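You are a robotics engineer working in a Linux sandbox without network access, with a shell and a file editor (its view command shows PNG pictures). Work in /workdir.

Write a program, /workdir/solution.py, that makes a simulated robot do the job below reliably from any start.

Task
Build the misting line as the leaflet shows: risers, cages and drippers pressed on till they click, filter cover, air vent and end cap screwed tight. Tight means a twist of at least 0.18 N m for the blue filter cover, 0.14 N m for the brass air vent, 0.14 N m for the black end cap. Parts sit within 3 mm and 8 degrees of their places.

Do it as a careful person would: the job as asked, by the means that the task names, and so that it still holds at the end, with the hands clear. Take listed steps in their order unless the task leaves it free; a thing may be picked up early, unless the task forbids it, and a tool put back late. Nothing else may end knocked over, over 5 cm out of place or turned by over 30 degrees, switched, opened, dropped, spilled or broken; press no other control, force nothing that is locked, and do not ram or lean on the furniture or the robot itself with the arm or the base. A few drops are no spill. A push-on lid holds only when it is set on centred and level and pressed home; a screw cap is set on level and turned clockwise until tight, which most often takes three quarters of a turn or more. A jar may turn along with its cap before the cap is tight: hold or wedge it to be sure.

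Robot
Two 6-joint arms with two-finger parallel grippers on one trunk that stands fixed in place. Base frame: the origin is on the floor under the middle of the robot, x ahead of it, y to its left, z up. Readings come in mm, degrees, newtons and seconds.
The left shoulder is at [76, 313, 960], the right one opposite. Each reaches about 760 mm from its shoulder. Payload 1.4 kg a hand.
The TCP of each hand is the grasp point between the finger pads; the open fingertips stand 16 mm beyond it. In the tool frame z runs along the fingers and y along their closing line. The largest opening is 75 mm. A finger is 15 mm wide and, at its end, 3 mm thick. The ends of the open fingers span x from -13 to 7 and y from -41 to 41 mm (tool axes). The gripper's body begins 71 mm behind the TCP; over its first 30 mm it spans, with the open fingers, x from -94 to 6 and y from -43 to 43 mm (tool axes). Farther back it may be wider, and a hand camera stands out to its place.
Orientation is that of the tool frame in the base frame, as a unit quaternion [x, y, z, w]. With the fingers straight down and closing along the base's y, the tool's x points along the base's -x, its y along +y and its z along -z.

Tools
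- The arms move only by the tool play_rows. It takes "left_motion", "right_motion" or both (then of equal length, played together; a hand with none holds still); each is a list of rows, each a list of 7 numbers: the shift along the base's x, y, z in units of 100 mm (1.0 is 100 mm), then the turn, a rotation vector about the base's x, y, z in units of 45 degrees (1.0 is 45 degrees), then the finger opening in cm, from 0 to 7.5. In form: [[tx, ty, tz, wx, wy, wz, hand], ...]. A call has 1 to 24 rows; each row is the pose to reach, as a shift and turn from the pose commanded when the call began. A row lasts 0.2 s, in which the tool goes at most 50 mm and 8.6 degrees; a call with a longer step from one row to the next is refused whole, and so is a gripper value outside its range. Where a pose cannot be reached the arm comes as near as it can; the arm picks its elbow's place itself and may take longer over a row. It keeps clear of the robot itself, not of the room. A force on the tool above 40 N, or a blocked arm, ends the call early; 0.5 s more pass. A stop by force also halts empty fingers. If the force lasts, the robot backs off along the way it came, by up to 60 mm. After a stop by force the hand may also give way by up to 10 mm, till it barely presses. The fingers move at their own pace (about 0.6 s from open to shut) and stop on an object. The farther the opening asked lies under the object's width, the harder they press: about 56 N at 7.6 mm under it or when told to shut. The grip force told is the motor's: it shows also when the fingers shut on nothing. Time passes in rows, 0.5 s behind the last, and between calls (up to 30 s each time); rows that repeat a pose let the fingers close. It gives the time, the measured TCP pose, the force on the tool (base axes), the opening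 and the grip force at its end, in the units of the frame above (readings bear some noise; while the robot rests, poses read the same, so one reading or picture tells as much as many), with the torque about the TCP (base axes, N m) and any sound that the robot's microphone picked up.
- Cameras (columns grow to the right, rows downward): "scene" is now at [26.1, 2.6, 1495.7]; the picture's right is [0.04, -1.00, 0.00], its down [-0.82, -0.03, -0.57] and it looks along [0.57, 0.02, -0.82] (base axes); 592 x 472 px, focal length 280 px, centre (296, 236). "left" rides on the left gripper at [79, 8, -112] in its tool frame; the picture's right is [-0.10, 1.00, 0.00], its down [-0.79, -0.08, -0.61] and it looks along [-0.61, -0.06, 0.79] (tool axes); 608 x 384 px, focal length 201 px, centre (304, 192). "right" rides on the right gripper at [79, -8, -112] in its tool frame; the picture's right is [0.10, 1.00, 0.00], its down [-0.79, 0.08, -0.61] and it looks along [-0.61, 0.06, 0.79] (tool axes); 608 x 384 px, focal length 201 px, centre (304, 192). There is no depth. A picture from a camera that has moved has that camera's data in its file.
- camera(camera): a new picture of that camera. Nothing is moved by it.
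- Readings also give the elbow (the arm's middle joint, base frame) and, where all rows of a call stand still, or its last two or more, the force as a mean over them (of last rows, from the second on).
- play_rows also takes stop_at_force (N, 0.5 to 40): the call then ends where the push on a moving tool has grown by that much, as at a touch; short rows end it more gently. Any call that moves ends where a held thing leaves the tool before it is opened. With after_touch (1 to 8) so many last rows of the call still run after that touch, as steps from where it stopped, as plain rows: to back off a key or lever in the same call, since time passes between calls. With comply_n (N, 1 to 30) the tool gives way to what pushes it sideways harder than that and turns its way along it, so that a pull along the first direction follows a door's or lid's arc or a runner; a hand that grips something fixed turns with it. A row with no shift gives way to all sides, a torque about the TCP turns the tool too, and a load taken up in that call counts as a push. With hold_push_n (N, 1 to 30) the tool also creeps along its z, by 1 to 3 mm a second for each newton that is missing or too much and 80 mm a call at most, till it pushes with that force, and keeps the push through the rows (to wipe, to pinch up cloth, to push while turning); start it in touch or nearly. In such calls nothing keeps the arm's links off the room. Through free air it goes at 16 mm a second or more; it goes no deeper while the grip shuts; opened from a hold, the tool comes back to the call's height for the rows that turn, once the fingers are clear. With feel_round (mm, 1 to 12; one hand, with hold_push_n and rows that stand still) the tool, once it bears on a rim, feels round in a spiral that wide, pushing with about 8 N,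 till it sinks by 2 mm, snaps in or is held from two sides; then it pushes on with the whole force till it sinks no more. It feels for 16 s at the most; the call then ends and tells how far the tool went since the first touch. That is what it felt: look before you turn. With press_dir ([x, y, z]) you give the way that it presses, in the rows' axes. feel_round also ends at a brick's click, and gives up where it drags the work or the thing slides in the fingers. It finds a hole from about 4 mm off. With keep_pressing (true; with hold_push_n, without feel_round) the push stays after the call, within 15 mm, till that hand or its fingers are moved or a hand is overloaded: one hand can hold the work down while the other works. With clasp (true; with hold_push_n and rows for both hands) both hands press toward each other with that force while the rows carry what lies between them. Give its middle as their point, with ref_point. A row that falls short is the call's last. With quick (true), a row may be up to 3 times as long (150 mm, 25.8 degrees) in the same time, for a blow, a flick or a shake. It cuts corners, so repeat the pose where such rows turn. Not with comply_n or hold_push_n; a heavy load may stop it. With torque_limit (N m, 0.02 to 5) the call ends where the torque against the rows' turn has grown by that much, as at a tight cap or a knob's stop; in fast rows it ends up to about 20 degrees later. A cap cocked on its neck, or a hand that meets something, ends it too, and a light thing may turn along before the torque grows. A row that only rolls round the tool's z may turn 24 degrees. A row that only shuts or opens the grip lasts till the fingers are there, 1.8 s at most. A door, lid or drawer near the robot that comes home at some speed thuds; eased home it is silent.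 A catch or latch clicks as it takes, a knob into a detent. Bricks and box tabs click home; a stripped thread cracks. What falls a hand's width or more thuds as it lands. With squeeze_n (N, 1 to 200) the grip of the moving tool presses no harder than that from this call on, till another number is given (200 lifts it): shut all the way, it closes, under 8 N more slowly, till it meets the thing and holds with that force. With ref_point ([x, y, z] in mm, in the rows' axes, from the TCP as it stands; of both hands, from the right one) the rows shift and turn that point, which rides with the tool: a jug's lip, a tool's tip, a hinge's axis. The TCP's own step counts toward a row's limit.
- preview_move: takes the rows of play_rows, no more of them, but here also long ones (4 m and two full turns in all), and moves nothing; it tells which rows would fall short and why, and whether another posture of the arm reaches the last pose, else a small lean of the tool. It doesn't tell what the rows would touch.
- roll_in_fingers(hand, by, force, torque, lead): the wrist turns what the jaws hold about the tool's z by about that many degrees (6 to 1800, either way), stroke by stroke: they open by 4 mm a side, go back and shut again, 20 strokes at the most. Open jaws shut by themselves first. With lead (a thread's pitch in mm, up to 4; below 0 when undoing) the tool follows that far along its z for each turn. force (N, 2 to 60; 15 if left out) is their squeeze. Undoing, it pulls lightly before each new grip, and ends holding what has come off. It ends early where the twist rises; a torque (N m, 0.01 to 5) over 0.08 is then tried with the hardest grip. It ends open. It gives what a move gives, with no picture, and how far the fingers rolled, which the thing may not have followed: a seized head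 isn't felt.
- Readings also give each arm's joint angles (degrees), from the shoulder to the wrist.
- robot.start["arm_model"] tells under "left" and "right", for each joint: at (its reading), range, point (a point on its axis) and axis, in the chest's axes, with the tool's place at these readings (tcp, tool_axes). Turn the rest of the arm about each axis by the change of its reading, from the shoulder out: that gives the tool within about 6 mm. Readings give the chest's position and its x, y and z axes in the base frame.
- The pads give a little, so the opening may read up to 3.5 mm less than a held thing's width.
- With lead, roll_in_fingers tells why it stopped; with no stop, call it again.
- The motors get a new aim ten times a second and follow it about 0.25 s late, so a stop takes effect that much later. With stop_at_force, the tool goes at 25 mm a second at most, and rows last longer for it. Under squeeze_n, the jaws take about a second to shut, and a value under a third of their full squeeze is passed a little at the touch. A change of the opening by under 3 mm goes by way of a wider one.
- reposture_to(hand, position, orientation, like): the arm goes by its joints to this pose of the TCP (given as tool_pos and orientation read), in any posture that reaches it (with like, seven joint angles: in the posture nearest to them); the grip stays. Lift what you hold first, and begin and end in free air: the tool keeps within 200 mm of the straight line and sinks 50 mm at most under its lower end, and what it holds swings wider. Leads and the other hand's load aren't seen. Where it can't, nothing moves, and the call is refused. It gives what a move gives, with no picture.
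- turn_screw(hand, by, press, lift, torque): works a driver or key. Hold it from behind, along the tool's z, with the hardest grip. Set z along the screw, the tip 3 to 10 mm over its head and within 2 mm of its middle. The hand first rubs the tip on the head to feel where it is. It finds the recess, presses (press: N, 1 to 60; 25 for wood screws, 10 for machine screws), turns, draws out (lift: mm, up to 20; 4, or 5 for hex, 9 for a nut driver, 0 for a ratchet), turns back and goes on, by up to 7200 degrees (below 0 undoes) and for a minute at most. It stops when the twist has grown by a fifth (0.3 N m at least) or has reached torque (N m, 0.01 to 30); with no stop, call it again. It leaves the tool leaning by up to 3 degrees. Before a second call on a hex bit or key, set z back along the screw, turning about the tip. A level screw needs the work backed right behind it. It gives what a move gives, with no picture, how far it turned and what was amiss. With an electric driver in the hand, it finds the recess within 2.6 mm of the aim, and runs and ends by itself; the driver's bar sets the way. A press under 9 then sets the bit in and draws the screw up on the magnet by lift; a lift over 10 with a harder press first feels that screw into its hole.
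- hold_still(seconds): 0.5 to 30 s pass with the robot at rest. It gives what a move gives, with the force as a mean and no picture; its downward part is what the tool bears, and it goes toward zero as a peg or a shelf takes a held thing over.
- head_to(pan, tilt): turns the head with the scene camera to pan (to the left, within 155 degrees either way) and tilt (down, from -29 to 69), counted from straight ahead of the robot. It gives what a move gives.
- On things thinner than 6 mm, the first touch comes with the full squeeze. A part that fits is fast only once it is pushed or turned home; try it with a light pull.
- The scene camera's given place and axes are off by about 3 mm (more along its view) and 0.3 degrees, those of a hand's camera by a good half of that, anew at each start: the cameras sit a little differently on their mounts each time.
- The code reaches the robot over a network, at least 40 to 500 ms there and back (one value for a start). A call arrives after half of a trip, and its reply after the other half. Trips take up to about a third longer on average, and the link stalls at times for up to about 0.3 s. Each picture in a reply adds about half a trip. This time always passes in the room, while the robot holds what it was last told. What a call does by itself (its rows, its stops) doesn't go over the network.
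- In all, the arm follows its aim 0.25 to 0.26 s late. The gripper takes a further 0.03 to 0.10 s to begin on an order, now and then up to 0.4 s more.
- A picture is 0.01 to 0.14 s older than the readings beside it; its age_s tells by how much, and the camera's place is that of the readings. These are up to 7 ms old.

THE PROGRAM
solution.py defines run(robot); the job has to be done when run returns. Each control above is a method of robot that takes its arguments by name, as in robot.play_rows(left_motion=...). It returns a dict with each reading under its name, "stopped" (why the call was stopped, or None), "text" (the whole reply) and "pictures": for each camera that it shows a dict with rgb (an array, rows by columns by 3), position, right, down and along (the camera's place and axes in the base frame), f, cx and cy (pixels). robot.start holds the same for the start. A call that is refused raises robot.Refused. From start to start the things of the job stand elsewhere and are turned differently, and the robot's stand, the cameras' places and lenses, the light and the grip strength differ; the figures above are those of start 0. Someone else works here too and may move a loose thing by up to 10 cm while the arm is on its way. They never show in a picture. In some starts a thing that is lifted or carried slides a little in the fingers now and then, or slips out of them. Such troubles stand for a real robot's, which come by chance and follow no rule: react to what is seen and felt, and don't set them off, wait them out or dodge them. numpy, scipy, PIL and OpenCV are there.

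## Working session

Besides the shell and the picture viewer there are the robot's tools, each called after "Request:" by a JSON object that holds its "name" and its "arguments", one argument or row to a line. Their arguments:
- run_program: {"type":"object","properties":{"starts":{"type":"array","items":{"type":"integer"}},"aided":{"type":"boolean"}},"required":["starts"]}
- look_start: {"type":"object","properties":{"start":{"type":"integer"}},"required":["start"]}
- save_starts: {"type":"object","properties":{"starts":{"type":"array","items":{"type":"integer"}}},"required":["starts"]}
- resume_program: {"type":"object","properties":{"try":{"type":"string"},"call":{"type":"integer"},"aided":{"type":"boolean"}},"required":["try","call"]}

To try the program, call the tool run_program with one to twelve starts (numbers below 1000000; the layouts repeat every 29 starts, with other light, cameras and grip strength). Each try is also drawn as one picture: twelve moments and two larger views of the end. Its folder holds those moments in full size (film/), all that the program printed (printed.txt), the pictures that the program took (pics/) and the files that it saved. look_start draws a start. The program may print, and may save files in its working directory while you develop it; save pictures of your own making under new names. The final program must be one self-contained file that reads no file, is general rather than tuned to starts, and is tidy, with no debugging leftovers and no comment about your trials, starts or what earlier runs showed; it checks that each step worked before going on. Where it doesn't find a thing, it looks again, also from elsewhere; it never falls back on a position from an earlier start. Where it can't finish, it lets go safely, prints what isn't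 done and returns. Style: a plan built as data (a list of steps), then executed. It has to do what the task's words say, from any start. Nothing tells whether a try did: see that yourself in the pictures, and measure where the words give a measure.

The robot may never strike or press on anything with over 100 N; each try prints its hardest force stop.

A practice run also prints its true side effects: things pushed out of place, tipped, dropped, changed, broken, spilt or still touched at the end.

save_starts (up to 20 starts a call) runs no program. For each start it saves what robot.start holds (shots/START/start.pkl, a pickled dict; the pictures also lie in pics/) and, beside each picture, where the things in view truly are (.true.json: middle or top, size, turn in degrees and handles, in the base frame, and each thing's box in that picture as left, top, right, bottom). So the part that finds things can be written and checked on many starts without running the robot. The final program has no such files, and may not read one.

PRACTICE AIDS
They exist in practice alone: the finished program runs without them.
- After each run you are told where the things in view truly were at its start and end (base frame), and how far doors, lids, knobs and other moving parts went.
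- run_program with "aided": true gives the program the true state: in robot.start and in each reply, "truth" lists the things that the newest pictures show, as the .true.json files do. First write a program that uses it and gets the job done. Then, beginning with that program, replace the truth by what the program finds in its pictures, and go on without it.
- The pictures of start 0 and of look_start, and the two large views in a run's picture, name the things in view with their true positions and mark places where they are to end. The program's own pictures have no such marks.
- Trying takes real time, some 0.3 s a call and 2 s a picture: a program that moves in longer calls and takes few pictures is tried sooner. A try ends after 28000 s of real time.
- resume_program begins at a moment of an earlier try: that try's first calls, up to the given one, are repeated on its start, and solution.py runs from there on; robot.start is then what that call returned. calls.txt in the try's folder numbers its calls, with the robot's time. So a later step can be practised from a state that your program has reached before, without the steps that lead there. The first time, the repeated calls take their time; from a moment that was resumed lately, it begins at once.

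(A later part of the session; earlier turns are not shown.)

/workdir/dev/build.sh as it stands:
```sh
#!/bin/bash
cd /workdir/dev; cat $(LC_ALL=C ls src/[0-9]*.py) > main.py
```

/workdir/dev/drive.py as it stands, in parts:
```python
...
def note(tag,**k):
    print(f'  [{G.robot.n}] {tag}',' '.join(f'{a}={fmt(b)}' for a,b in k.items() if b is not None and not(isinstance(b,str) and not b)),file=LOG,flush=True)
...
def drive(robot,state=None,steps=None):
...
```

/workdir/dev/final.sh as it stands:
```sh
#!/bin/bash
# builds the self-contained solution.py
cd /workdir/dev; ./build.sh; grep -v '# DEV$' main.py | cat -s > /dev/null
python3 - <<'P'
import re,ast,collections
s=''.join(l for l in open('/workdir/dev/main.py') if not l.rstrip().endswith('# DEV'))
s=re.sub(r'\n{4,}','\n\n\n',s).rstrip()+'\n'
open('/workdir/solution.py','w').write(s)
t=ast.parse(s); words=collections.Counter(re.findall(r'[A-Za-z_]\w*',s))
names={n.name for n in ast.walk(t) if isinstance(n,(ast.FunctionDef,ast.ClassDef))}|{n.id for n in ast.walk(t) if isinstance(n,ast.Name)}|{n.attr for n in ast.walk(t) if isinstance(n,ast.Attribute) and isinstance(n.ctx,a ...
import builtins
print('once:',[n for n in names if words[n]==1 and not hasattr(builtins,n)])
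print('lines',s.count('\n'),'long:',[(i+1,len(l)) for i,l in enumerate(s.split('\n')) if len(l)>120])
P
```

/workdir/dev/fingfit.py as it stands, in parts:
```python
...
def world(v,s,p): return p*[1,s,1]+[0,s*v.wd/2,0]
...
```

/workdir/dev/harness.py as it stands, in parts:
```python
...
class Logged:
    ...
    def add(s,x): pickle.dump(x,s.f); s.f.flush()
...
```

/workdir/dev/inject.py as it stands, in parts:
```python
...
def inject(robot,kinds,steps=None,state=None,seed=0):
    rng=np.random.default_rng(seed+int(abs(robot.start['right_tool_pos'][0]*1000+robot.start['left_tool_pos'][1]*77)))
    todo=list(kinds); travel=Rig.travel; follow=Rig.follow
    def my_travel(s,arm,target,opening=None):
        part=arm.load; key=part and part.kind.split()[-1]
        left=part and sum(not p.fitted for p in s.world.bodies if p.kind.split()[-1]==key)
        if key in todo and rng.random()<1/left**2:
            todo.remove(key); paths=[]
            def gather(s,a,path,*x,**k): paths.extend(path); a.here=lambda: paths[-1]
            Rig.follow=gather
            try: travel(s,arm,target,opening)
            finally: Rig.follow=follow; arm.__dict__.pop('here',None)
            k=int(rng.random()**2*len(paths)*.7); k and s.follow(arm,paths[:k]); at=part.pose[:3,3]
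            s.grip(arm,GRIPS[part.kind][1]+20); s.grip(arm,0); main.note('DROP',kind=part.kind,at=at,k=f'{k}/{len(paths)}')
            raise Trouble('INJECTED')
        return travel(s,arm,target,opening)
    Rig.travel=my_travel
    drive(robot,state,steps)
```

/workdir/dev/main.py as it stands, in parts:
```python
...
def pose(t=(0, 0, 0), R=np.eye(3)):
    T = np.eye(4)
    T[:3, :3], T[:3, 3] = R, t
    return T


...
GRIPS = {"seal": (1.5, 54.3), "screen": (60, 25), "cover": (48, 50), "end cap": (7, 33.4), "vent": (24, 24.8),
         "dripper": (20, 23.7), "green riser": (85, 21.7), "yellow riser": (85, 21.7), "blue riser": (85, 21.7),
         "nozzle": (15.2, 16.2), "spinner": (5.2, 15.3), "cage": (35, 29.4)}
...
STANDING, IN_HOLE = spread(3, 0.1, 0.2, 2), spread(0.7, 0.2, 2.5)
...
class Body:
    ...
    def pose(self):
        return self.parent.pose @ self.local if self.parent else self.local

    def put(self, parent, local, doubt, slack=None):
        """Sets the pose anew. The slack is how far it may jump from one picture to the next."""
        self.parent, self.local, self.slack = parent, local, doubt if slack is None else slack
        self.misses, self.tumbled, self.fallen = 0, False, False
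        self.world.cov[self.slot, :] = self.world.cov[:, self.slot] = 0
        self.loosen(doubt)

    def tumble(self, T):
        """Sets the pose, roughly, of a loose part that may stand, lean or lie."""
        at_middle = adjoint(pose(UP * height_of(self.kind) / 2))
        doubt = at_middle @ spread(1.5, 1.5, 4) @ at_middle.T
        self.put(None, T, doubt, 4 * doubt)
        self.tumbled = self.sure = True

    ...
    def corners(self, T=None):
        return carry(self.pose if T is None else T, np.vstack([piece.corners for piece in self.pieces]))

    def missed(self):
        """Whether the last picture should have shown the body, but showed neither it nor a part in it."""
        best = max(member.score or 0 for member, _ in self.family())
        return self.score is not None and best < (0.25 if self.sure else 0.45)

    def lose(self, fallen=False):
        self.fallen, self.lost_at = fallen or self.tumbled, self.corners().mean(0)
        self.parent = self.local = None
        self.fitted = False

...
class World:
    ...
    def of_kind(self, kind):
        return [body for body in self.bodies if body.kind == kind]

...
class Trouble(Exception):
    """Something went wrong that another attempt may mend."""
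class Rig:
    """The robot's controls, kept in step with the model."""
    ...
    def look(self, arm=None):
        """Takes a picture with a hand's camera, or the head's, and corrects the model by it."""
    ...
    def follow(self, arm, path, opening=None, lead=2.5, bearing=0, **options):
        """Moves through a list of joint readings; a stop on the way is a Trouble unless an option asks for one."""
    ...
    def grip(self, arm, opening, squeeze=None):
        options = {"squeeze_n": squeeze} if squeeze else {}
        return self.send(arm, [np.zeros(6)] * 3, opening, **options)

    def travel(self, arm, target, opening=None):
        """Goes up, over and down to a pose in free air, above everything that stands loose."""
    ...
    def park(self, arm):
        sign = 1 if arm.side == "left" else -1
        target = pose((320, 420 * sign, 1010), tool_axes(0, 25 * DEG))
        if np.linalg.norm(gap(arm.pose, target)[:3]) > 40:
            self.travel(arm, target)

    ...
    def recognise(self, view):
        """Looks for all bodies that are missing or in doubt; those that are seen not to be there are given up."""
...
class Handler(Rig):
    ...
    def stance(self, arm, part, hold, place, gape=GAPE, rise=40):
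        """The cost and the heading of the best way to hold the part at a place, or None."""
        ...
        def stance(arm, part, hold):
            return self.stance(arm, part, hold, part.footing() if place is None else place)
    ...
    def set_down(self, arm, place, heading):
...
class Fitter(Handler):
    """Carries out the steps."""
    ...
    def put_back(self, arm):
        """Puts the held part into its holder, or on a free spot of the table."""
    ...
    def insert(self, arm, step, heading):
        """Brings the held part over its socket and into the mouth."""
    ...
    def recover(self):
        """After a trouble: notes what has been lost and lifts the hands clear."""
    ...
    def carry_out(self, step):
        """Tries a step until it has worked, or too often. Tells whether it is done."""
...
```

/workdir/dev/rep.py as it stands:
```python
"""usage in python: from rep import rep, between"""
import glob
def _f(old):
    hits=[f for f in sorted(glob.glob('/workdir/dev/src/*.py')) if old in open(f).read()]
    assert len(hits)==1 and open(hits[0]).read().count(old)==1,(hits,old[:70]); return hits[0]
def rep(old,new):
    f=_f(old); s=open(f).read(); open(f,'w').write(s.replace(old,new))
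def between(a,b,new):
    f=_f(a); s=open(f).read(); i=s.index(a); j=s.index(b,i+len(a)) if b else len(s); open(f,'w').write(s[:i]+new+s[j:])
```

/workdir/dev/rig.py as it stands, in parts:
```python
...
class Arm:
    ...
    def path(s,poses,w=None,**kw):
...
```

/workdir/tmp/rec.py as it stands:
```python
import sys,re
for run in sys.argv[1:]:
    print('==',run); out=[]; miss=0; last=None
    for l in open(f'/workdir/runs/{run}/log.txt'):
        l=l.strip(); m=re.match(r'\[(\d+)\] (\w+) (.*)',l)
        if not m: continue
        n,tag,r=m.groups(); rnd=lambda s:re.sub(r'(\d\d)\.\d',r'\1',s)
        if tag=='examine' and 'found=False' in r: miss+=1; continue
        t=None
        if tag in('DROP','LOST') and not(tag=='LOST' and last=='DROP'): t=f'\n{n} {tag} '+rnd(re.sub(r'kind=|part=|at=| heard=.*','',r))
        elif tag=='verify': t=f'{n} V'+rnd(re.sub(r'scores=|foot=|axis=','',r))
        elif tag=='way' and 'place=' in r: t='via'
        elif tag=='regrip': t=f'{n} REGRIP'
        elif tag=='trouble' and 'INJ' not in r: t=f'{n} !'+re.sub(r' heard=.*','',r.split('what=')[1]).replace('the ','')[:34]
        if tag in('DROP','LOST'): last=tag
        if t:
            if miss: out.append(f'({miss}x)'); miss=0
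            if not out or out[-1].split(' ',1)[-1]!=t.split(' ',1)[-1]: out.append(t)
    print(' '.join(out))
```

```bash
cd /workdir/dev; cat > inject2.py <<'P'
"""dev: the drive with each part dropped once, at the start of its first carry"""
from drive import *
import drive as D
def inject(robot,kinds,steps=None,state=None,seed=0,attempts=4):
    rng=np.random.default_rng(seed+int(abs(robot.start['right_tool_pos'][0]*1000+robot.start['left_tool_pos'][1]*77)))
    done=set(); travel=Rig.travel; follow=Rig.follow; main.ATTEMPTS=attempts; carry_out=Fitter.carry_out; cur=[None]
    def my_carry(s,step):
        cur[0]=step; ok=carry_out(s,step); main.note('RESULT',step=step.name,ok=ok)
        if not ok:
            for p in s.world.of_kind(step.kind):
                if p.fallen or p.tumbled or not p.known: p.fallen=False; p.fitted=True; p.known or p.put(None,pose((0,0,0)),STANDING); break
        return ok
    Fitter.carry_out=my_carry
    def my_travel(s,arm,target,opening=None):
        part=arm.load
        if part and cur[0].name not in done and any(k in cur[0].name for k in kinds):
            done.add(cur[0].name); paths=[]
            def gather(s,a,path,*x,**k): paths.append(list(path)); a.here=lambda: paths[-1][-1]
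            Rig.follow=gather
            try: travel(s,arm,target,opening)
            finally: Rig.follow=follow; arm.__dict__.pop('here',None)
            k=int(rng.integers(0,4)); path=(paths[0] if len(paths)>1 else [])+paths[-1][:k]
            path and s.follow(arm,path); at=part.pose[:3,3]
            s.grip(arm,GRIPS[part.kind][1]+20); s.grip(arm,0); main.note('DROP',kind=part.kind,at=at,k=k)
            raise Trouble('INJECTED')
        return travel(s,arm,target,opening)
    Rig.travel=my_travel
    drive(robot,state,steps)
P
cat > ../solution.py <<'P'
import sys; sys.path.insert(0,'/workdir/dev')
from inject2 import inject
def run(robot): inject(robot,['blue riser','cage'],['riser','cage'])
P
cp ../solution.py ../tmp/solution_inject2.py; sed -i "s/        elif tag=='regrip'/        elif tag=='RESULT': t=f'{n} =>'+r.split('ok=')[1]\n        elif tag=='regrip'/" ../tmp/rec.py; python3 -c "import inject2"
```

```text
(no output)
```

Request:
{"name": "run_program", "arguments": {
  "starts": [1,3,6,8,10,13,21,24]
}}

```text
start 1: the program ran to its end; ended at 1243 s after 576 calls; force stops 0; side effects: mist cage on the floor; mist cage on the floor; picture: runs/040_start1/film.png
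truly, at the start (base frame, mm): orange nozzle middle [552.0, -110.0, 768.0], turned -116.0 degrees; white spinner middle [414.0, 91.0, 745.0], turned -78.0 degrees; orange nozzle middle [533.0, -148.0, 768.0], turned -116.0 degrees; white spinner middle [406.0, 160.0, 745.0], turned -116.0 degrees; orange nozzle middle [514.0, -187.0, 768.0], turned -116.0 degrees; white spinner middle [432.0, 12.0, 745.0], turned -95.0 degrees; filter screen middle [489.0, 341.0, 775.0], turned -86.0 degrees; rubber seal middle [513.0, 277.0, 758.0], turned -88.0 degrees; green riser middle [496.0, 82.0, 790.0], turned -99.0 degrees; grey cage middle [415.0, -183.0, 761.0], turned -106.0 degrees; yellow riser middle [509.0, 171.0, 790.0], turned -99.0 degrees; grey cage middle [599.0, -278.0, 761.0], turned -65.0 degrees; blue riser middle [502.0, 126.0, 790.0], turned -99.0 degrees; grey cage middle [711.0, -186.0, 761.0], turned -68.0 degrees; red dripper middle [489.0, 37.0, 764.0], turned -99.0 degrees; red dripper middle [482.0, -7.0, 764.0], turned -99.0 degrees
truly, at the end (base frame, mm): orange nozzle middle [552.0, -110.0, 768.0], turned -116.0 degrees; white spinner middle [414.0, 91.0, 745.0], turned -78.0 degrees; orange nozzle middle [533.0, -148.0, 768.0], turned -116.0 degrees; white spinner middle [406.0, 160.0, 745.0], turned -116.0 degrees; orange nozzle middle [514.0, -187.0, 768.0], turned -116.0 degrees; white spinner middle [432.0, 12.0, 745.0], turned -95.0 degrees; filter screen middle [489.0, 341.0, 775.0], turned -86.0 degrees; rubber seal middle [513.0, 277.0, 758.0], turned -88.0 degrees; green riser middle [625.0, 100.0, 833.0], turned -92.0 degrees; yellow riser middle [625.0, 40.0, 833.0], turned -106.0 degrees; grey cage middle [625.0, 100.0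, 888.0], turned -32.0 degrees; blue riser middle [625.0, -20.0, 833.0], turned -117.0 degrees; red dripper middle [487.0, 36.0, 764.0], turned -98.0 degrees; red dripper middle [481.0, -8.0, 764.0], turned -98.0 degrees; blue filter cover middle [606.0, 343.0, 779.0], turned -117.0 degrees; brass air vent middle [441.0, 252.0, 762.0], turned -66.0 degrees
blue riser: INJECTED
green cage: INJECTED
yellow cage: INJECTED
yellow cage: no cage is in sight
yellow cage: no cage is in sight
yellow cage: no cage is in sight
NOT DONE yellow cage
blue cage: no cage is in sight
blue cage: no cage is in sight
blue cage: no cage is in sight
blue cage: no cage is in sight
NOT DONE blue cage

start 3: the program ran to its end; ended at 776 s after 441 calls; force stops 0; side effects: none; picture: runs/040_start3/film.png
truly, at the start (base frame, mm): orange nozzle middle [511.0, -164.0, 768.0], turned -94.0 degrees; white spinner middle [406.0, 21.0, 745.0], turned -91.0 degrees; orange nozzle middle [507.0, -207.0, 768.0], turned -94.0 degrees; white spinner middle [430.0, -28.0, 745.0], turned -93.0 degrees; orange nozzle middle [504.0, -250.0, 768.0], turned -94.0 degrees; white spinner middle [426.0, -73.0, 745.0], turned -111.0 degrees; filter screen middle [644.0, 332.0, 775.0], turned -53.0 degrees; rubber seal middle [549.0, 218.0, 758.0], turned -91.0 degrees; green riser middle [512.0, 49.0, 790.0], turned -102.0 degrees; grey cage middle [426.0, -194.0, 761.0], turned -64.0 degrees; yellow riser middle [531.0, 137.0, 790.0], turned -102.0 degrees; grey cage middle [704.0, -270.0, 761.0], turned -100.0 degrees; blue riser middle [522.0, 93.0, 790.0], turned -102.0 degrees; grey cage middle [528.0, -317.0, 761.0], turned -79.0 degrees; red dripper middle [503.0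, 5.0, 764.0], turned -102.0 degrees; red dripper middle [494.0, -39.0, 764.0], turned -102.0 degrees
truly, at the end (base frame, mm): orange nozzle middle [511.0, -164.0, 768.0], turned -94.0 degrees; white spinner middle [406.0, 21.0, 745.0], turned -91.0 degrees; orange nozzle middle [507.0, -207.0, 768.0], turned -94.0 degrees; white spinner middle [430.0, -28.0, 745.0], turned -93.0 degrees; orange nozzle middle [504.0, -250.0, 768.0], turned -94.0 degrees; white spinner middle [426.0, -73.0, 745.0], turned -111.0 degrees; filter screen middle [644.0, 332.0, 775.0], turned -53.0 degrees; rubber seal middle [549.0, 218.0, 758.0], turned -91.0 degrees; green riser middle [625.0, 50.0, 833.0], turned -97.0 degrees; grey cage middle [625.0, 50.0, 888.0], turned -34.0 degrees; yellow riser middle [625.0, -10.0, 833.0], turned -111.0 degrees; grey cage middle [625.0, -70.0, 888.0], turned 163.0 degrees; blue riser middle [625.0, -70.0, 833.0], turned -70.0 degrees; grey cage middle [625.0, -10.0, 888.0], turned -50.0 degrees; red dripper middle [502.0, 4.0, 764.0], turned -103.0 degrees; red dripper middle [495.0, -41.0, 764.0], turned -101.0 degrees
blue riser: INJECTED
green cage: INJECTED
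yellow cage: INJECTED
blue cage: INJECTED

start 6: the program ran to its end; ended at 1468 s after 834 calls; force stops 0; side effects: mist cage on the floor; picture: runs/040_start6/film.png
truly, at the start (base frame, mm): orange nozzle middle [490.0, -109.0, 768.0], turned -71.0 degrees; white spinner middle [445.0, 76.0, 745.0], turned -121.0 degrees; orange nozzle middle [504.0, -149.0, 768.0], turned -71.0 degrees; white spinner middle [405.0, 146.0, 745.0], turned -112.0 degrees; orange nozzle middle [517.0, -190.0, 768.0], turned -71.0 degrees; white spinner middle [463.0, 28.0, 745.0], turned -55.0 degrees; filter screen middle [525.0, 232.0, 775.0], turned -82.0 degrees; rubber seal middle [421.0, 232.0, 758.0], turned -93.0 degrees; green riser middle [537.0, 71.0, 790.0], turned -84.0 degrees; grey cage middle [430.0, -251.0, 761.0], turned -85.0 degrees; yellow riser middle [528.0, 160.0, 790.0], turned -84.0 degrees; grey cage middle [590.0, -237.0, 761.0], turned -92.0 degrees; blue riser middle [533.0, 116.0, 790.0], turned -84.0 degrees; grey cage middle [660.0, -304.0, 761.0], turned -71.0 degrees; red dripper middle [542.0, 26.0, 764.0], turned -84.0 degrees; red dripper middle [546.0, -19.0, 764.0], turned -84.0 degrees
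truly, at the end (base frame, mm): orange nozzle middle [490.0, -109.0, 768.0], turned -71.0 degrees; white spinner middle [445.0, 76.0, 745.0], turned -121.0 degrees; orange nozzle middle [504.0, -149.0, 768.0], turned -71.0 degrees; white spinner middle [405.0, 146.0, 745.0], turned -112.0 degrees; orange nozzle middle [517.0, -190.0, 768.0], turned -71.0 degrees; white spinner middle [501.0, 83.0, 745.0], turned -58.0 degrees; filter screen middle [525.0, 232.0, 775.0], turned -82.0 degrees; rubber seal middle [421.0, 232.0, 758.0], turned -93.0 degrees; green riser middle [625.0, 100.0, 833.0], turned -79.0 degrees; yellow riser middle [625.0, 40.0, 833.0], turned -93.0 degrees; grey cage middle [625.0, -20.0, 888.0], turned 58.0 degrees; blue riser middle [625.0, -20.0, 833.0], turned -104.0 degrees; grey cage middle [625.0, 100.0, 888.0], turned -35.0 degrees; red dripper middle [539.0, 23.0, 764.0], turned -83.0 degrees; red dripper middle [545.0, -22.0, 764.0], turned -83.0 degrees; blue filter cover middle [706.0, 321.0, 779.0], turned -119.0 degrees
blue riser: INJECTED
green cage: INJECTED
yellow cage: INJECTED
yellow cage: the cage doesn't go in
yellow cage: the cage doesn't go in
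yellow cage: the cage doesn't go in
NOT DONE yellow cage
blue cage: INJECTED

start 8: the program ran to its end; ended at 908 s after 456 calls; force stops 0; side effects: none; picture: runs/040_start8/film.png
truly, at the start (base frame, mm): orange nozzle middle [488.0, -52.0, 768.0], turned -92.0 degrees; white spinner middle [430.0, 136.0, 745.0], turned -75.0 degrees; orange nozzle middle [487.0, -95.0, 768.0], turned -92.0 degrees; white spinner middle [390.0, 21.0, 745.0], turned -81.0 degrees; orange nozzle middle [485.0, -138.0, 768.0], turned -92.0 degrees; white spinner middle [423.0, 174.0, 745.0], turned -106.0 degrees; filter screen middle [488.0, 338.0, 775.0], turned -119.0 degrees; rubber seal middle [398.0, 240.0, 758.0], turned -87.0 degrees; green riser middle [499.0, 118.0, 790.0], turned -100.0 degrees; grey cage middle [505.0, -202.0, 761.0], turned -71.0 degrees; yellow riser middle [514.0, 207.0, 790.0], turned -100.0 degrees; grey cage middle [588.0, -202.0, 761.0], turned -80.0 degrees; blue riser middle [507.0, 163.0, 790.0], turned -100.0 degrees; grey cage middle [677.0, -253.0, 761.0], turned -105.0 degrees; red dripper middle [491.0, 74.0, 764.0], turned -100.0 degrees; red dripper middle [484.0, 30.0, 764.0], turned -100.0 degrees
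truly, at the end (base frame, mm): orange nozzle middle [488.0, -52.0, 768.0], turned -92.0 degrees; white spinner middle [430.0, 136.0, 745.0], turned -75.0 degrees; orange nozzle middle [487.0, -95.0, 768.0], turned -92.0 degrees; white spinner middle [390.0, 21.0, 745.0], turned -81.0 degrees; orange nozzle middle [485.0, -138.0, 768.0], turned -92.0 degrees; filter screen middle [488.0, 338.0, 775.0], turned -119.0 degrees; rubber seal middle [398.0, 240.0, 758.0], turned -87.0 degrees; green riser middle [625.0, 150.0, 833.0], turned -92.0 degrees; grey cage middle [625.0, 150.0, 888.0], turned -36.0 degrees; yellow riser middle [625.0, 90.0, 833.0], turned -108.0 degrees; grey cage middle [625.0, 30.0, 888.0], turned -50.0 degrees; blue riser middle [625.0, 30.0, 833.0], turned -107.0 degrees; grey cage middle [625.0, 90.0, 888.0], turned -74.0 degrees; red dripper middle [490.0, 74.0, 764.0], turned -99.0 degrees; red dripper middle [482.0, 30.0, 764.0], turned -99.0 degrees; blue filter cover middle [632.0, 389.0, 779.0], turned -68.0 degrees
blue riser: INJECTED
green cage: INJECTED
yellow cage: INJECTED
blue cage: INJECTED

start 10: the program ran to its end; ended at 948 s after 543 calls; force stops 0; side effects: mist cage on the floor; picture: runs/040_start10/film.png
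truly, at the start (base frame, mm): orange nozzle middle [511.0, -116.0, 768.0], turned -92.0 degrees; orange nozzle middle [509.0, -159.0, 768.0], turned -92.0 degrees; white spinner middle [473.0, 80.0, 745.0], turned -72.0 degrees; orange nozzle middle [508.0, -202.0, 768.0], turned -92.0 degrees; white spinner middle [419.0, -59.0, 745.0], turned -119.0 degrees; filter screen middle [545.0, 328.0, 775.0], turned -64.0 degrees; rubber seal middle [435.0, 250.0, 758.0], turned -95.0 degrees; green riser middle [537.0, 95.0, 790.0], turned -96.0 degrees; grey cage middle [415.0, -184.0, 761.0], turned -84.0 degrees; yellow riser middle [546.0, 184.0, 790.0], turned -96.0 degrees; grey cage middle [570.0, -309.0, 761.0], turned -60.0 degrees; blue riser middle [541.0, 140.0, 790.0], turned -96.0 degrees; red dripper middle [532.0, 50.0, 764.0], turned -96.0 degrees; red dripper middle [528.0, 5.0, 764.0], turned -96.0 degrees; blue filter cover middle [676.0, 380.0, 779.0], turned -97.0 degrees; brass air vent middle [414.0, 158.0, 762.0], turned -61.0 degrees
truly, at the end (base frame, mm): orange nozzle middle [511.0, -116.0, 768.0], turned -92.0 degrees; white spinner middle [463.0, 10.0, 745.0], turned -51.0 degrees; orange nozzle middle [509.0, -159.0, 768.0], turned -92.0 degrees; white spinner middle [473.0, 80.0, 745.0], turned -72.0 degrees; orange nozzle middle [508.0, -202.0, 768.0], turned -92.0 degrees; white spinner middle [419.0, -59.0, 745.0], turned -119.0 degrees; filter screen middle [545.0, 328.0, 775.0], turned -64.0 degrees; rubber seal middle [435.0, 250.0, 758.0], turned -95.0 degrees; green riser middle [625.0, 100.0, 833.0], turned -92.0 degrees; grey cage middle [393.0, -309.0, 15.0], turned 27.0 degrees; yellow riser middle [625.0, 40.0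, 833.0], turned -107.0 degrees; grey cage middle [625.0, 100.0, 888.0], turned -22.0 degrees; blue riser middle [625.0, -20.0, 833.0], turned 154.0 degrees; grey cage middle [625.0, 40.0, 888.0], turned -27.0 degrees; red dripper middle [530.0, 50.0, 764.0], turned -95.0 degrees; red dripper middle [526.0, 5.0, 764.0], turned -95.0 degrees
blue riser: INJECTED
green cage: INJECTED
yellow cage: INJECTED
blue cage: the grip on the cage is wrong
blue cage: the grip on the cage is wrong
blue cage: no cage is in sight
blue cage: no way to bring a cage to its place
NOT DONE blue cage

start 13: the program ran to its end; ended at 911 s after 521 calls; force stops 0; side effects: none; picture: runs/040_start13/film.png
truly, at the start (base frame, mm): orange nozzle middle [497.0, -86.0, 768.0], turned -56.0 degrees; white spinner middle [380.0, 65.0, 745.0], turned -73.0 degrees; orange nozzle middle [521.0, -122.0, 768.0], turned -56.0 degrees; white spinner middle [430.0, 102.0, 745.0], turned -86.0 degrees; orange nozzle middle [545.0, -158.0, 768.0], turned -56.0 degrees; white spinner middle [428.0, -29.0, 745.0], turned -69.0 degrees; filter screen middle [534.0, 362.0, 775.0], turned -89.0 degrees; rubber seal middle [486.0, 278.0, 758.0], turned -83.0 degrees; green riser middle [503.0, 85.0, 790.0], turned -104.0 degrees; grey cage middle [503.0, -288.0, 761.0], turned -82.0 degrees; yellow riser middle [524.0, 172.0, 790.0], turned -104.0 degrees; grey cage middle [722.0, -277.0, 761.0], turned -125.0 degrees; blue riser middle [514.0, 129.0, 790.0], turned -104.0 degrees; grey cage middle [579.0, -229.0, 761.0], turned -89.0 degrees; red dripper middle [492.0, 41.0, 764.0], turned -104.0 degrees; red dripper middle [481.0, -2.0, 764.0], turned -104.0 degrees
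truly, at the end (base frame, mm): orange nozzle middle [497.0, -86.0, 768.0], turned -56.0 degrees; white spinner middle [380.0, 65.0, 745.0], turned -73.0 degrees; orange nozzle middle [521.0, -122.0, 768.0], turned -56.0 degrees; white spinner middle [430.0, 102.0, 745.0], turned -86.0 degrees; orange nozzle middle [545.0, -158.0, 768.0], turned -56.0 degrees; white spinner middle [428.0, -29.0, 745.0], turned -69.0 degrees; filter screen middle [534.0, 362.0, 775.0], turned -89.0 degrees; rubber seal middle [486.0, 278.0, 758.0], turned -83.0 degrees; green riser middle [625.0, 100.0, 833.0], turned -97.0 degrees; grey cage middle [625.0, 100.0, 888.0], turned -55.0 degrees; yellow riser middle [625.0, 40.0, 833.0], turned -113.0 degrees; grey cage middle [625.0, -20.0, 888.0], turned 118.0 degrees; blue riser middle [625.0, -20.0, 833.0], turned -133.0 degrees; grey cage middle [625.0, 40.0, 888.0], turned -66.0 degrees; red dripper middle [489.0, 39.0, 764.0], turned -102.0 degrees; red dripper middle [479.0, -4.0, 764.0], turned -102.0 degrees
blue riser: INJECTED
green cage: INJECTED
yellow cage: INJECTED
blue cage: INJECTED
blue cage: no cage is in sight
blue cage: no cage is in sight

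start 21: the program ran to its end; ended at 700 s after 414 calls; force stops 0; side effects: none; picture: runs/040_start21/film.png
truly, at the start (base frame, mm): orange nozzle middle [457.0, -129.0, 768.0], turned -95.0 degrees; white spinner middle [346.0, 91.0, 745.0], turned -115.0 degrees; orange nozzle middle [453.0, -171.0, 768.0], turned -95.0 degrees; white spinner middle [377.0, 9.0, 745.0], turned -68.0 degrees; orange nozzle middle [449.0, -214.0, 768.0], turned -95.0 degrees; white spinner middle [331.0, -65.0, 745.0], turned -111.0 degrees; filter screen middle [369.0, 263.0, 775.0], turned -119.0 degrees; rubber seal middle [439.0, 222.0, 758.0], turned -89.0 degrees; green riser middle [480.0, 45.0, 790.0], turned -80.0 degrees; grey cage middle [358.0, -216.0, 761.0], turned -126.0 degrees; yellow riser middle [463.0, 133.0, 790.0], turned -80.0 degrees; grey cage middle [644.0, -230.0, 761.0], turned -60.0 degrees; blue riser middle [472.0, 89.0, 790.0], turned -80.0 degrees; grey cage middle [553.0, -329.0, 761.0], turned -95.0 degrees; red dripper middle [488.0, 0.0, 764.0], turned -80.0 degrees; red dripper middle [496.0, -44.0, 764.0], turned -80.0 degrees
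truly, at the end (base frame, mm): orange nozzle middle [457.0, -129.0, 768.0], turned -95.0 degrees; orange nozzle middle [453.0, -171.0, 768.0], turned -95.0 degrees; white spinner middle [377.0, 9.0, 745.0], turned -68.0 degrees; orange nozzle middle [449.0, -214.0, 768.0], turned -95.0 degrees; white spinner middle [331.0, -65.0, 745.0], turned -111.0 degrees; filter screen middle [369.0, 263.0, 775.0], turned -119.0 degrees; rubber seal middle [439.0, 222.0, 758.0], turned -89.0 degrees; green riser middle [575.0, 50.0, 833.0], turned -74.0 degrees; grey cage middle [575.0, -70.0, 888.0], turned -33.0 degrees; yellow riser middle [575.0, -10.0, 833.0], turned -97.0 degrees; grey cage middle [575.0, -10.0, 888.0], turned -37.0 degrees; blue riser middle [575.0, -70.0, 833.0], turned -99.0 degrees; grey cage middle [575.0, 50.0, 888.0], turned -57.0 degrees; red dripper middle [487.0, -1.0, 764.0], turned -79.0 degrees; red dripper middle [496.0, -45.0, 764.0], turned -79.0 degrees; blue filter cover middle [549.0, 270.0, 779.0], turned -96.0 degrees
blue riser: INJECTED
green cage: INJECTED
yellow cage: INJECTED
blue cage: INJECTED

start 24: the program ran to its end; ended at 861 s after 453 calls; force stops 0; side effects: none; picture: runs/040_start24/film.png
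truly, at the start (base frame, mm): orange nozzle middle [519.0, -89.0, 768.0], turned -102.0 degrees; white spinner middle [392.0, 44.0, 745.0], turned -99.0 degrees; orange nozzle middle [510.0, -132.0, 768.0], turned -102.0 degrees; white spinner middle [383.0, 89.0, 745.0], turned -78.0 degrees; orange nozzle middle [501.0, -174.0, 768.0], turned -102.0 degrees; white spinner middle [554.0, 47.0, 745.0], turned -68.0 degrees; filter screen middle [574.0, 309.0, 775.0], turned -118.0 degrees; rubber seal middle [505.0, 249.0, 758.0], turned -108.0 degrees; green riser middle [500.0, 75.0, 790.0], turned -89.0 degrees; grey cage middle [471.0, -240.0, 761.0], turned -94.0 degrees; yellow riser middle [498.0, 165.0, 790.0], turned -89.0 degrees; grey cage middle [540.0, -240.0, 761.0], turned -123.0 degrees; blue riser middle [499.0, 120.0, 790.0], turned -89.0 degrees; grey cage middle [675.0, -285.0, 761.0], turned -105.0 degrees; red dripper middle [502.0, 30.0, 764.0], turned -89.0 degrees; red dripper middle [503.0, -15.0, 764.0], turned -89.0 degrees
truly, at the end (base frame, mm): orange nozzle middle [519.0, -89.0, 768.0], turned -102.0 degrees; white spinner middle [392.0, 44.0, 745.0], turned -99.0 degrees; orange nozzle middle [510.0, -132.0, 768.0], turned -102.0 degrees; white spinner middle [383.0, 89.0, 745.0], turned -78.0 degrees; orange nozzle middle [501.0, -174.0, 768.0], turned -102.0 degrees; white spinner middle [554.0, 47.0, 745.0], turned -68.0 degrees; filter screen middle [574.0, 309.0, 775.0], turned -118.0 degrees; rubber seal middle [505.0, 249.0, 758.0], turned -108.0 degrees; green riser middle [625.0, 100.0, 833.0], turned -81.0 degrees; grey cage middle [625.0, 100.0, 888.0], turned -72.0 degrees; yellow riser middle [625.0, 40.0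, 833.0], turned -97.0 degrees; grey cage middle [625.0, 40.0, 888.0], turned -98.0 degrees; blue riser middle [625.0, -20.0, 833.0], turned -133.0 degrees; grey cage middle [625.0, -20.0, 888.0], turned 50.0 degrees; red dripper middle [499.0, 31.0, 764.0], turned -87.0 degrees; red dripper middle [501.0, -14.0, 764.0], turned -87.0 degrees
blue riser: INJECTED
green cage: INJECTED
yellow cage: INJECTED
blue cage: INJECTED
```

```bash
cd /workdir; cp tmp/final_v2a.py solution.py; python3 tmp/rec.py 040_start{1,3,6,8,10,13,21,24} | cut -c1-520; grep -n "thud" runs/040_start{1,6,10}/log.txt | cut -c1-140 | head
```

```text
== 040_start1
45 =>True 
98 DROP blue riser [501 124 838] k=0 116 V[0.6 0.57 0.55] [501 124 746] [0 0 1.0] 146 =>True 
163 DROP cage [416 -184 837] k=0 (3x) 258 =>True 
273 DROP cage [709 -188 863] k=0 (1x) 298 V[0.33 0.26 0.3] [630 -451 749] [-0.68 0.41 0.6] 325 !no cage is in sight (2x) 369 !no cage is in sight (1x) 392 V[0.26 0.29 0.3] [629 -446 750] [-0.78 0.12 0.61] 418 !no cage is in sight 418 =>False 447 !no cage is in sight (1x) 470 V[0.29 0.31 0.39] [628 -454 749] [-0.69 0.41 0.59] 497 !no cage is in sight (1x) 548 V[0.33 0.34 0.31] [630 -446 749] [-0.78 0.16 0.6] 575 !no cage is in sight 575 =>False
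== 040_start3
46 =>True 
94 DROP blue riser [517 100 887] k=0 111 V[0.66 0.71 0.72] [519 98 752] [0.3 0.2 0.93] 143 =>True 
163 DROP cage [427 -187 840] k=0 181 V[0.76 0.77 0.77] [427 -187 740] [0.01 -0 1.0] 223 =>True 
241 DROP cage [558 -270 846] k=2 257 V[0.77 0.76 0.79] [559 -272 739] [0.01 -0 1.0] 306 =>True 
324 DROP cage [698 -245 843] k=1 340 V[0.8 0.75 0.75] [617 -243 794] [0 0.01 -1.0] via 377 V[0.45 0.44 0.41] [409 -59 755] [-0.7 0.72 -0.01] (1x) 389 V[0.52 0.52 0.5] [409 -58 754] [-0.71 0.71 0.03] 437 =>True
== 040_start6
45 =>True 
91 DROP blue riser [530 113 864] k=0 109 V[0.58 0.65 0.61] [528 112 746] [0 0 1.0] 139 =>True 
157 DROP cage [437 -239 866] k=1 (1x) 184 V[0.27 0.36 0.36] [624 -455 750] [-0.73 0.27 0.62] (1x) 280 =>True 
297 DROP cage [590 -225 865] k=1 313 V[0.54 0.53 0.48] [579 -396 754] [-0.39 0.92 0.02] 442 !cage doesn't go in 695 =>False 
712 DROP cage [455 12 851] k=2 729 V[0.68 0.69 0.69] [449 0.28 783] [-0.01 0 -1.0] via 766 V[0.49 0.58 0.56] [457 -26 754] [-0.72 0.7 0.03] 830 =>True
== 040_start8
53 =>True 
101 DROP blue riser [538 138 869] k=2 117 V[0.65 0.69 0.63] [539 139 739] [-0 -0 1.0] 147 =>True 
163 DROP cage [537 -153 873] k=2 181 V[0.79 0.77 0.78] [535 -154 739] [0.01 -0 1.0] 234 =>True 
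248 DROP cage [607 -155 845] k=2 264 V[0.63 0.47 0.55] [608 -156 754] [0.01 -1.0 -0.01] 341 =>True 
359 DROP cage [607 -152 932] k=1 375 V[0.85 0.77 0.83] [592 -216 782] [-0 0 -1.0] via 413 V[0.62 0.43 0.44] [367 -69 755] [0.03 -1.0 -0.01] 452 =>True
== 040_start10
49 =>True 
94 DROP blue riser [562 108 889] k=2 112 V[0.61 0.75 0.8] [577 106 766] [-0.99 0.11 0.02] via 149 V[0.74 0.76 0.82] [447 -29 747] [-0.67 0.74 0.1] 183 =>True 
201 DROP cage [412 -182 837] k=0 (2x) 321 =>True 
337 DROP cage [739 -266 831] k=0 (3x) 374 V[0.31 0.48 0.36] [625 -451 747] [-0.62 0.36 0.7] 424 =>True via 438 !grip on cage is wrong 453 V[0.32 0.49 0.35] [617 -448 751] [-0.76 0.16 0.63] via 471 !grip on cage is wrong 486 V[0.38 0.41 0.35] [610 -452 751] [-0.63 0.33 0.7] 514 !no cage is in sight 542 !no way to bring a cage to its plac 542 =>False
== 040_start13
50 =>True 
98 DROP blue riser [511 132 862] k=0 116 V[0.59 0.61 0.59] [510 132 745] [0 0 1.0] 145 =>True 
161 DROP cage [557 -225 847] k=3 177 V[0.74 0.7 0.77] [546 -226 739] [0.01 0 1.0] 234 =>True 
252 DROP cage [711 -189 855] k=3 268 V[0.73 0.61 0.57] [713 -186 739] [0.01 0 1.0] 314 =>True 
334 DROP cage [689 -117 868] k=3 350 V[0.44 0.48 0.52] [629 -307 754] [-0.01 1.0 0.02] via 392 V[0.41 0.43 0.27] [427 44 755] [-0.72 -0.69 -0] (4x) 443 !no cage is in sight 486 V[0.49 0.36 0.4] [428 43 755] [-0.71 -0.7 0] 517 =>True
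== 040_start21
48 =>True 
91 DROP blue riser [481 72 887] k=1 108 V[0.59 0.61 0.58] [479 73 759] [0 0 1.0] 139 =>True 
156 DROP cage [360 -217 839] k=0 174 V[0.51 0.58 0.5] [372 -238 756] [-0.61 0.79 -0.02] 233 =>True 
247 DROP cage [641 -221 864] k=1 263 V[0.65 0.68 0.75] [642 -222 739] [0.01 0 1.0] 291 =>True 
310 DROP cage [383 -227 924] k=2 327 V[0.76 0.72 0.66] [349 -179 783] [-0.01 -0.01 -1.0] via 367 V[0.54 0.49 0.44] [451 -54 754] [-0.77 0.64 -0.01] 410 =>True
== 040_start24
47 =>True 
93 DROP blue riser [492 122 863] k=0 109 V[0.63 0.64 0.65] [492 121 752] [0.26 0.04 0.97] 147 =>True 
167 DROP cage [478 -227 867] k=1 185 V[0.7 0.73 0.73] [475 -227 740] [0.01 -0 1.0] 223 =>True 
243 DROP cage [672 -283 839] k=0 259 V[0.63 0.61 0.57] [674 -281 754] [-1.0 0.05 0.01] 319 =>True via 
335 DROP cage [672 -281 851] k=0 (2x) 366 V[0.31 0.39 0.3] [627 -451 748] [-0.72 0.35 0.6] 386 V[0.67 0.64 0.7] [724 -285 753] [-1.0 0.06 0] via 449 =>True
runs/040_start1/log.txt:61:  [163] trouble step=green cage what=INJECTED heard=thud, thud
runs/040_start1/log.txt:62:  [163] LOST part=cage:0.66 at=[417.4 -184.7 839.2] heard=thud, thud
runs/040_start1/log.txt:86:  [273] trouble step=yellow cage what=INJECTED heard=thudthud, thud
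runs/040_start1/log.txt:87:  [273] LOST part=cage:0.65 at=[710.4 -188.8 866.1] heard=thudthud, thud
runs/040_start1/log.txt:91:  [325] trouble step=yellow cage what=no cage is in sight heard=thudthud, thud
runs/040_start1/log.txt:94:  [369] trouble step=yellow cage what=no cage is in sight heard=thudthud, thud
runs/040_start1/log.txt:98:  [418] trouble step=yellow cage what=no cage is in sight heard=thudthud, thud
runs/040_start1/log.txt:101:  [447] trouble step=blue cage what=no cage is in sight heard=thudthud, thud
runs/040_start1/log.txt:105:  [497] trouble step=blue cage what=no cage is in sight heard=thudthud, thud
runs/040_start1/log.txt:106:  [525] trouble step=blue cage what=no cage is in sight heard=thudthud, thud
```

```bash
cd /workdir/dev; grep -nE "held|hover|around|put back|trouble|examine" ../runs/040_start6/log.txt | sed -n '/\[30[0-9]\]/,/\[46[0-9]\]/p' | cut -c1-150 | awk 'NR<8 || NR>13' | head -16; grep -E "around|hover|grip " ../runs/040_start10/log.txt | tail -6 | cut -c1-120
```

```text
93:  [307] examine spot=[566.8 -364.0 752.0] views=3 found=True fit=[0.62 1.6 1.1] foot=[580.8 -396.4 753.1] axis=[-0.4 0.91 0.04]
96:  [315] hover part=cage:0.47 moved=[0.03 0.02 -0.13]
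97:  [320] around part=cage:0.40 off=[0.1 -0.45 -3.5]
100:  [326] held part=cage:0.36 width=28.10 shift=[0 0 0 0 0 0]
101:  [330] held part=cage:0.65 width=28.10 shift=[-0.26 -2.3 0.78 1.8 -1.7 -2.7]
102:  [334] held part=cage:0.47 width=28.10 shift=[-0.17 0.03 0.6 -0.06 0 0.1]
105:  [348] held part=cage:0.49 width=28.10 shift=[-0.04 0.06 0.13 -0.03 0.09 0.05]
124:  [434] held part=cage:0.57 width=27.80 shift=[0.08 0.17 0.02 -0.09 0.03 0.15]
125:  [442] trouble step=yellow cage what=the cage doesn't go in
127:  [446] hover part=cage:0.40 moved=[0 0 0]
128:  [452] around part=cage:0.25 off=[0.49 0.01 -2.3]
131:  [457] held part=cage:0.51 width=28.60 shift=[-2.6 0.22 0.92 -0.23 -1.9 0.26]
132:  [460] held part=cage:0.58 width=28.60 shift=[0.4 -0.02 -0.6 0.02 1.5 -0.04]
  [435] grip width=0.00
  [438] trouble step=blue cage what=the grip on the cage is wrong heard=snap
  [455] hover part=cage:0.46 moved=[-0.22 0.27 0.52]
  [463] around part=cage:0.47 off=[-1.7 -2.9 -6.0]
  [468] grip width=0.00
  [471] trouble step=blue cage what=the grip on the cage is wrong heard=snap
```

```bash
cd /workdir/dev; timeout 300 python3 ov.py 040 80 6:320 334 452 10:463 3:389 13:392
```

```text
6:320 cage:0.40
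334 cage*:0.47 cage:0.65
452 cage:0.25 end cap:0.65 spinner:0.76 spinner:0.78
10:463 cage:0.47
3:389 
13:392 
```

View /workdir/tmp/a.png

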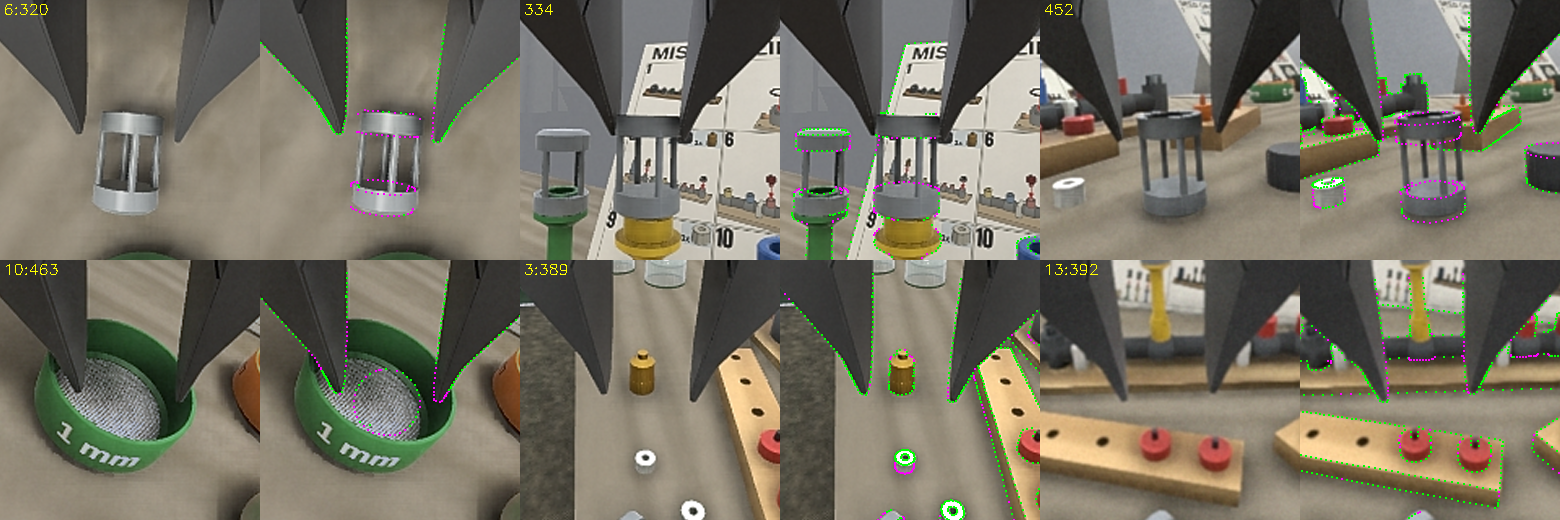

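```bash
cd /workdir/dev; python3 - <<'P'
from rep import rep, between
rep('''        if place is not None:
            part.tumble(place)''','''        if place is not None and self.world.could_rest(part, place):
            part.tumble(place)''')
rep("max(scores, default=0) > 0.48:","max(scores, default=0) > 0.42:")
rep('''    def room(self, points, ignore=(), floor=True):''','''    def could_rest(self, part, T):
        """Whether a part at that pose stands, lies, or has something to lean on."""
        return not 0.3 < abs(T[2, 2]) < 0.95 or self.room(part.corners(T), [part], floor=False).min() < 15

    def room(self, points, ignore=(), floor=True):''')
rep('''    def set_down(self, arm, place, heading):
''','''    def set_down(self, arm, place, heading, trusted=True):
        """Lets the held part go on the table. Unless it is trusted and seen to stand, it is to be examined anew."""
''')
rep('''        if part.tumbled or part.missed():
            part.lose(fallen=True)''','''        if part.tumbled or part.missed() or not trusted:
            part.lose(fallen=True)''')
rep("return self.set_down(arm, place, stance[1])","return self.set_down(arm, place, stance[1], trusted=False)")
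rep('''    def recover(self):
        """After a trouble: notes what has been lost and lifts the hands clear."""''','''    def recover(self, empty):
        """After a trouble: notes what has been lost, lifts the hands clear and, if asked, empties them."""''')
rep('''                self.recognise(self.look(arm))

    def carry_out''','''                self.recognise(self.look(arm))
            if arm.load and empty:
                self.put_back(arm)

    def carry_out''')
rep('''                if attempt:
                    self.recover()''','''                if attempt:
                    self.recover(empty=attempt % 2 == 0)''')
rep('''                    self.recover()
                    if arm.load:
                        self.put_back(arm)
                    self.park(arm)''','''                    self.recover(empty=True)
                    self.park(arm)''')
P
./final.sh; sed -n '/def recover/,/^COLOURS/p' main.py
```

```text
once: []
lines 1994 long: []
    def recover(self, empty):
        """After a trouble: notes what has been lost, lifts the hands clear and, if asked, empties them."""
        for arm in self.arms:
            if arm.load and arm.width < GRIPS[arm.load.kind][1] / 2:
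                note('LOST', part=arm.load, at=arm.load.pose[:3, 3], heard=self.heard)  # DEV
                part, arm.load = arm.load, None
                part.lose(fallen=True)
                self.open_on(arm, part)
            if self.world.room(carry(arm.pose, arm.points()), [arm.load]).min() < 20:
                self.relax(arm)
                if not arm.load and arm.opening == 0:
                    self.grip(arm, max(arm.width + PARTING, 20))
                floor = carry(arm.pose, arm.points())[:, 2].min() + 40
                self.follow(arm, self.lifted(arm, arm.here(), arm.points(), floor))
                self.recognise(self.look(arm))
            if arm.load and empty:
                self.put_back(arm)

    def carry_out(self, step):
        """Tries a step until it has worked, or too often. Tells whether it is done."""
        for attempt in range(ATTEMPTS):
            try:
                if attempt:
                    self.recover(empty=attempt % 2 == 0)
                if not self.surveyed:
                    self.survey()
                if step.name not in self.parts:
                    self.fit(step)
                return True
            except Trouble as trouble:
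                print(f"{step.name}: {trouble}")
                note('trouble', step=step.name, what=str(trouble), heard=self.heard)  # DEV
        return False

    def leave(self):
        """Puts down what the hands still hold, and takes them clear of everything."""
        for arm in self.arms:
            for last in (False, False, True):
                try:
                    if arm.load and last:
                        self.open_on(arm, arm.load)
                    self.recover(empty=True)
                    self.park(arm)
                    break
                except Trouble as trouble:
                    print(f"{arm.side} hand: {trouble}")


COLOURS = {"green": GREEN_PORT, "yellow": YELLOW_PORT, "blue": BLUE_PORT}
```

```bash
cd /workdir/dev; cp ../solution.py ../tmp/final_v2b.py; cat > ../solution.py <<'P'
import sys; sys.path.insert(0,'/workdir/dev')
from inject2 import inject
def run(robot): inject(robot,['seal','screen','cover','vent','dripper 1','green riser','nozzle'],['seal','screen','cover','vent','dripper 1','green riser','green nozzle'],attempts=3)
P
```

```text
(no output)
```

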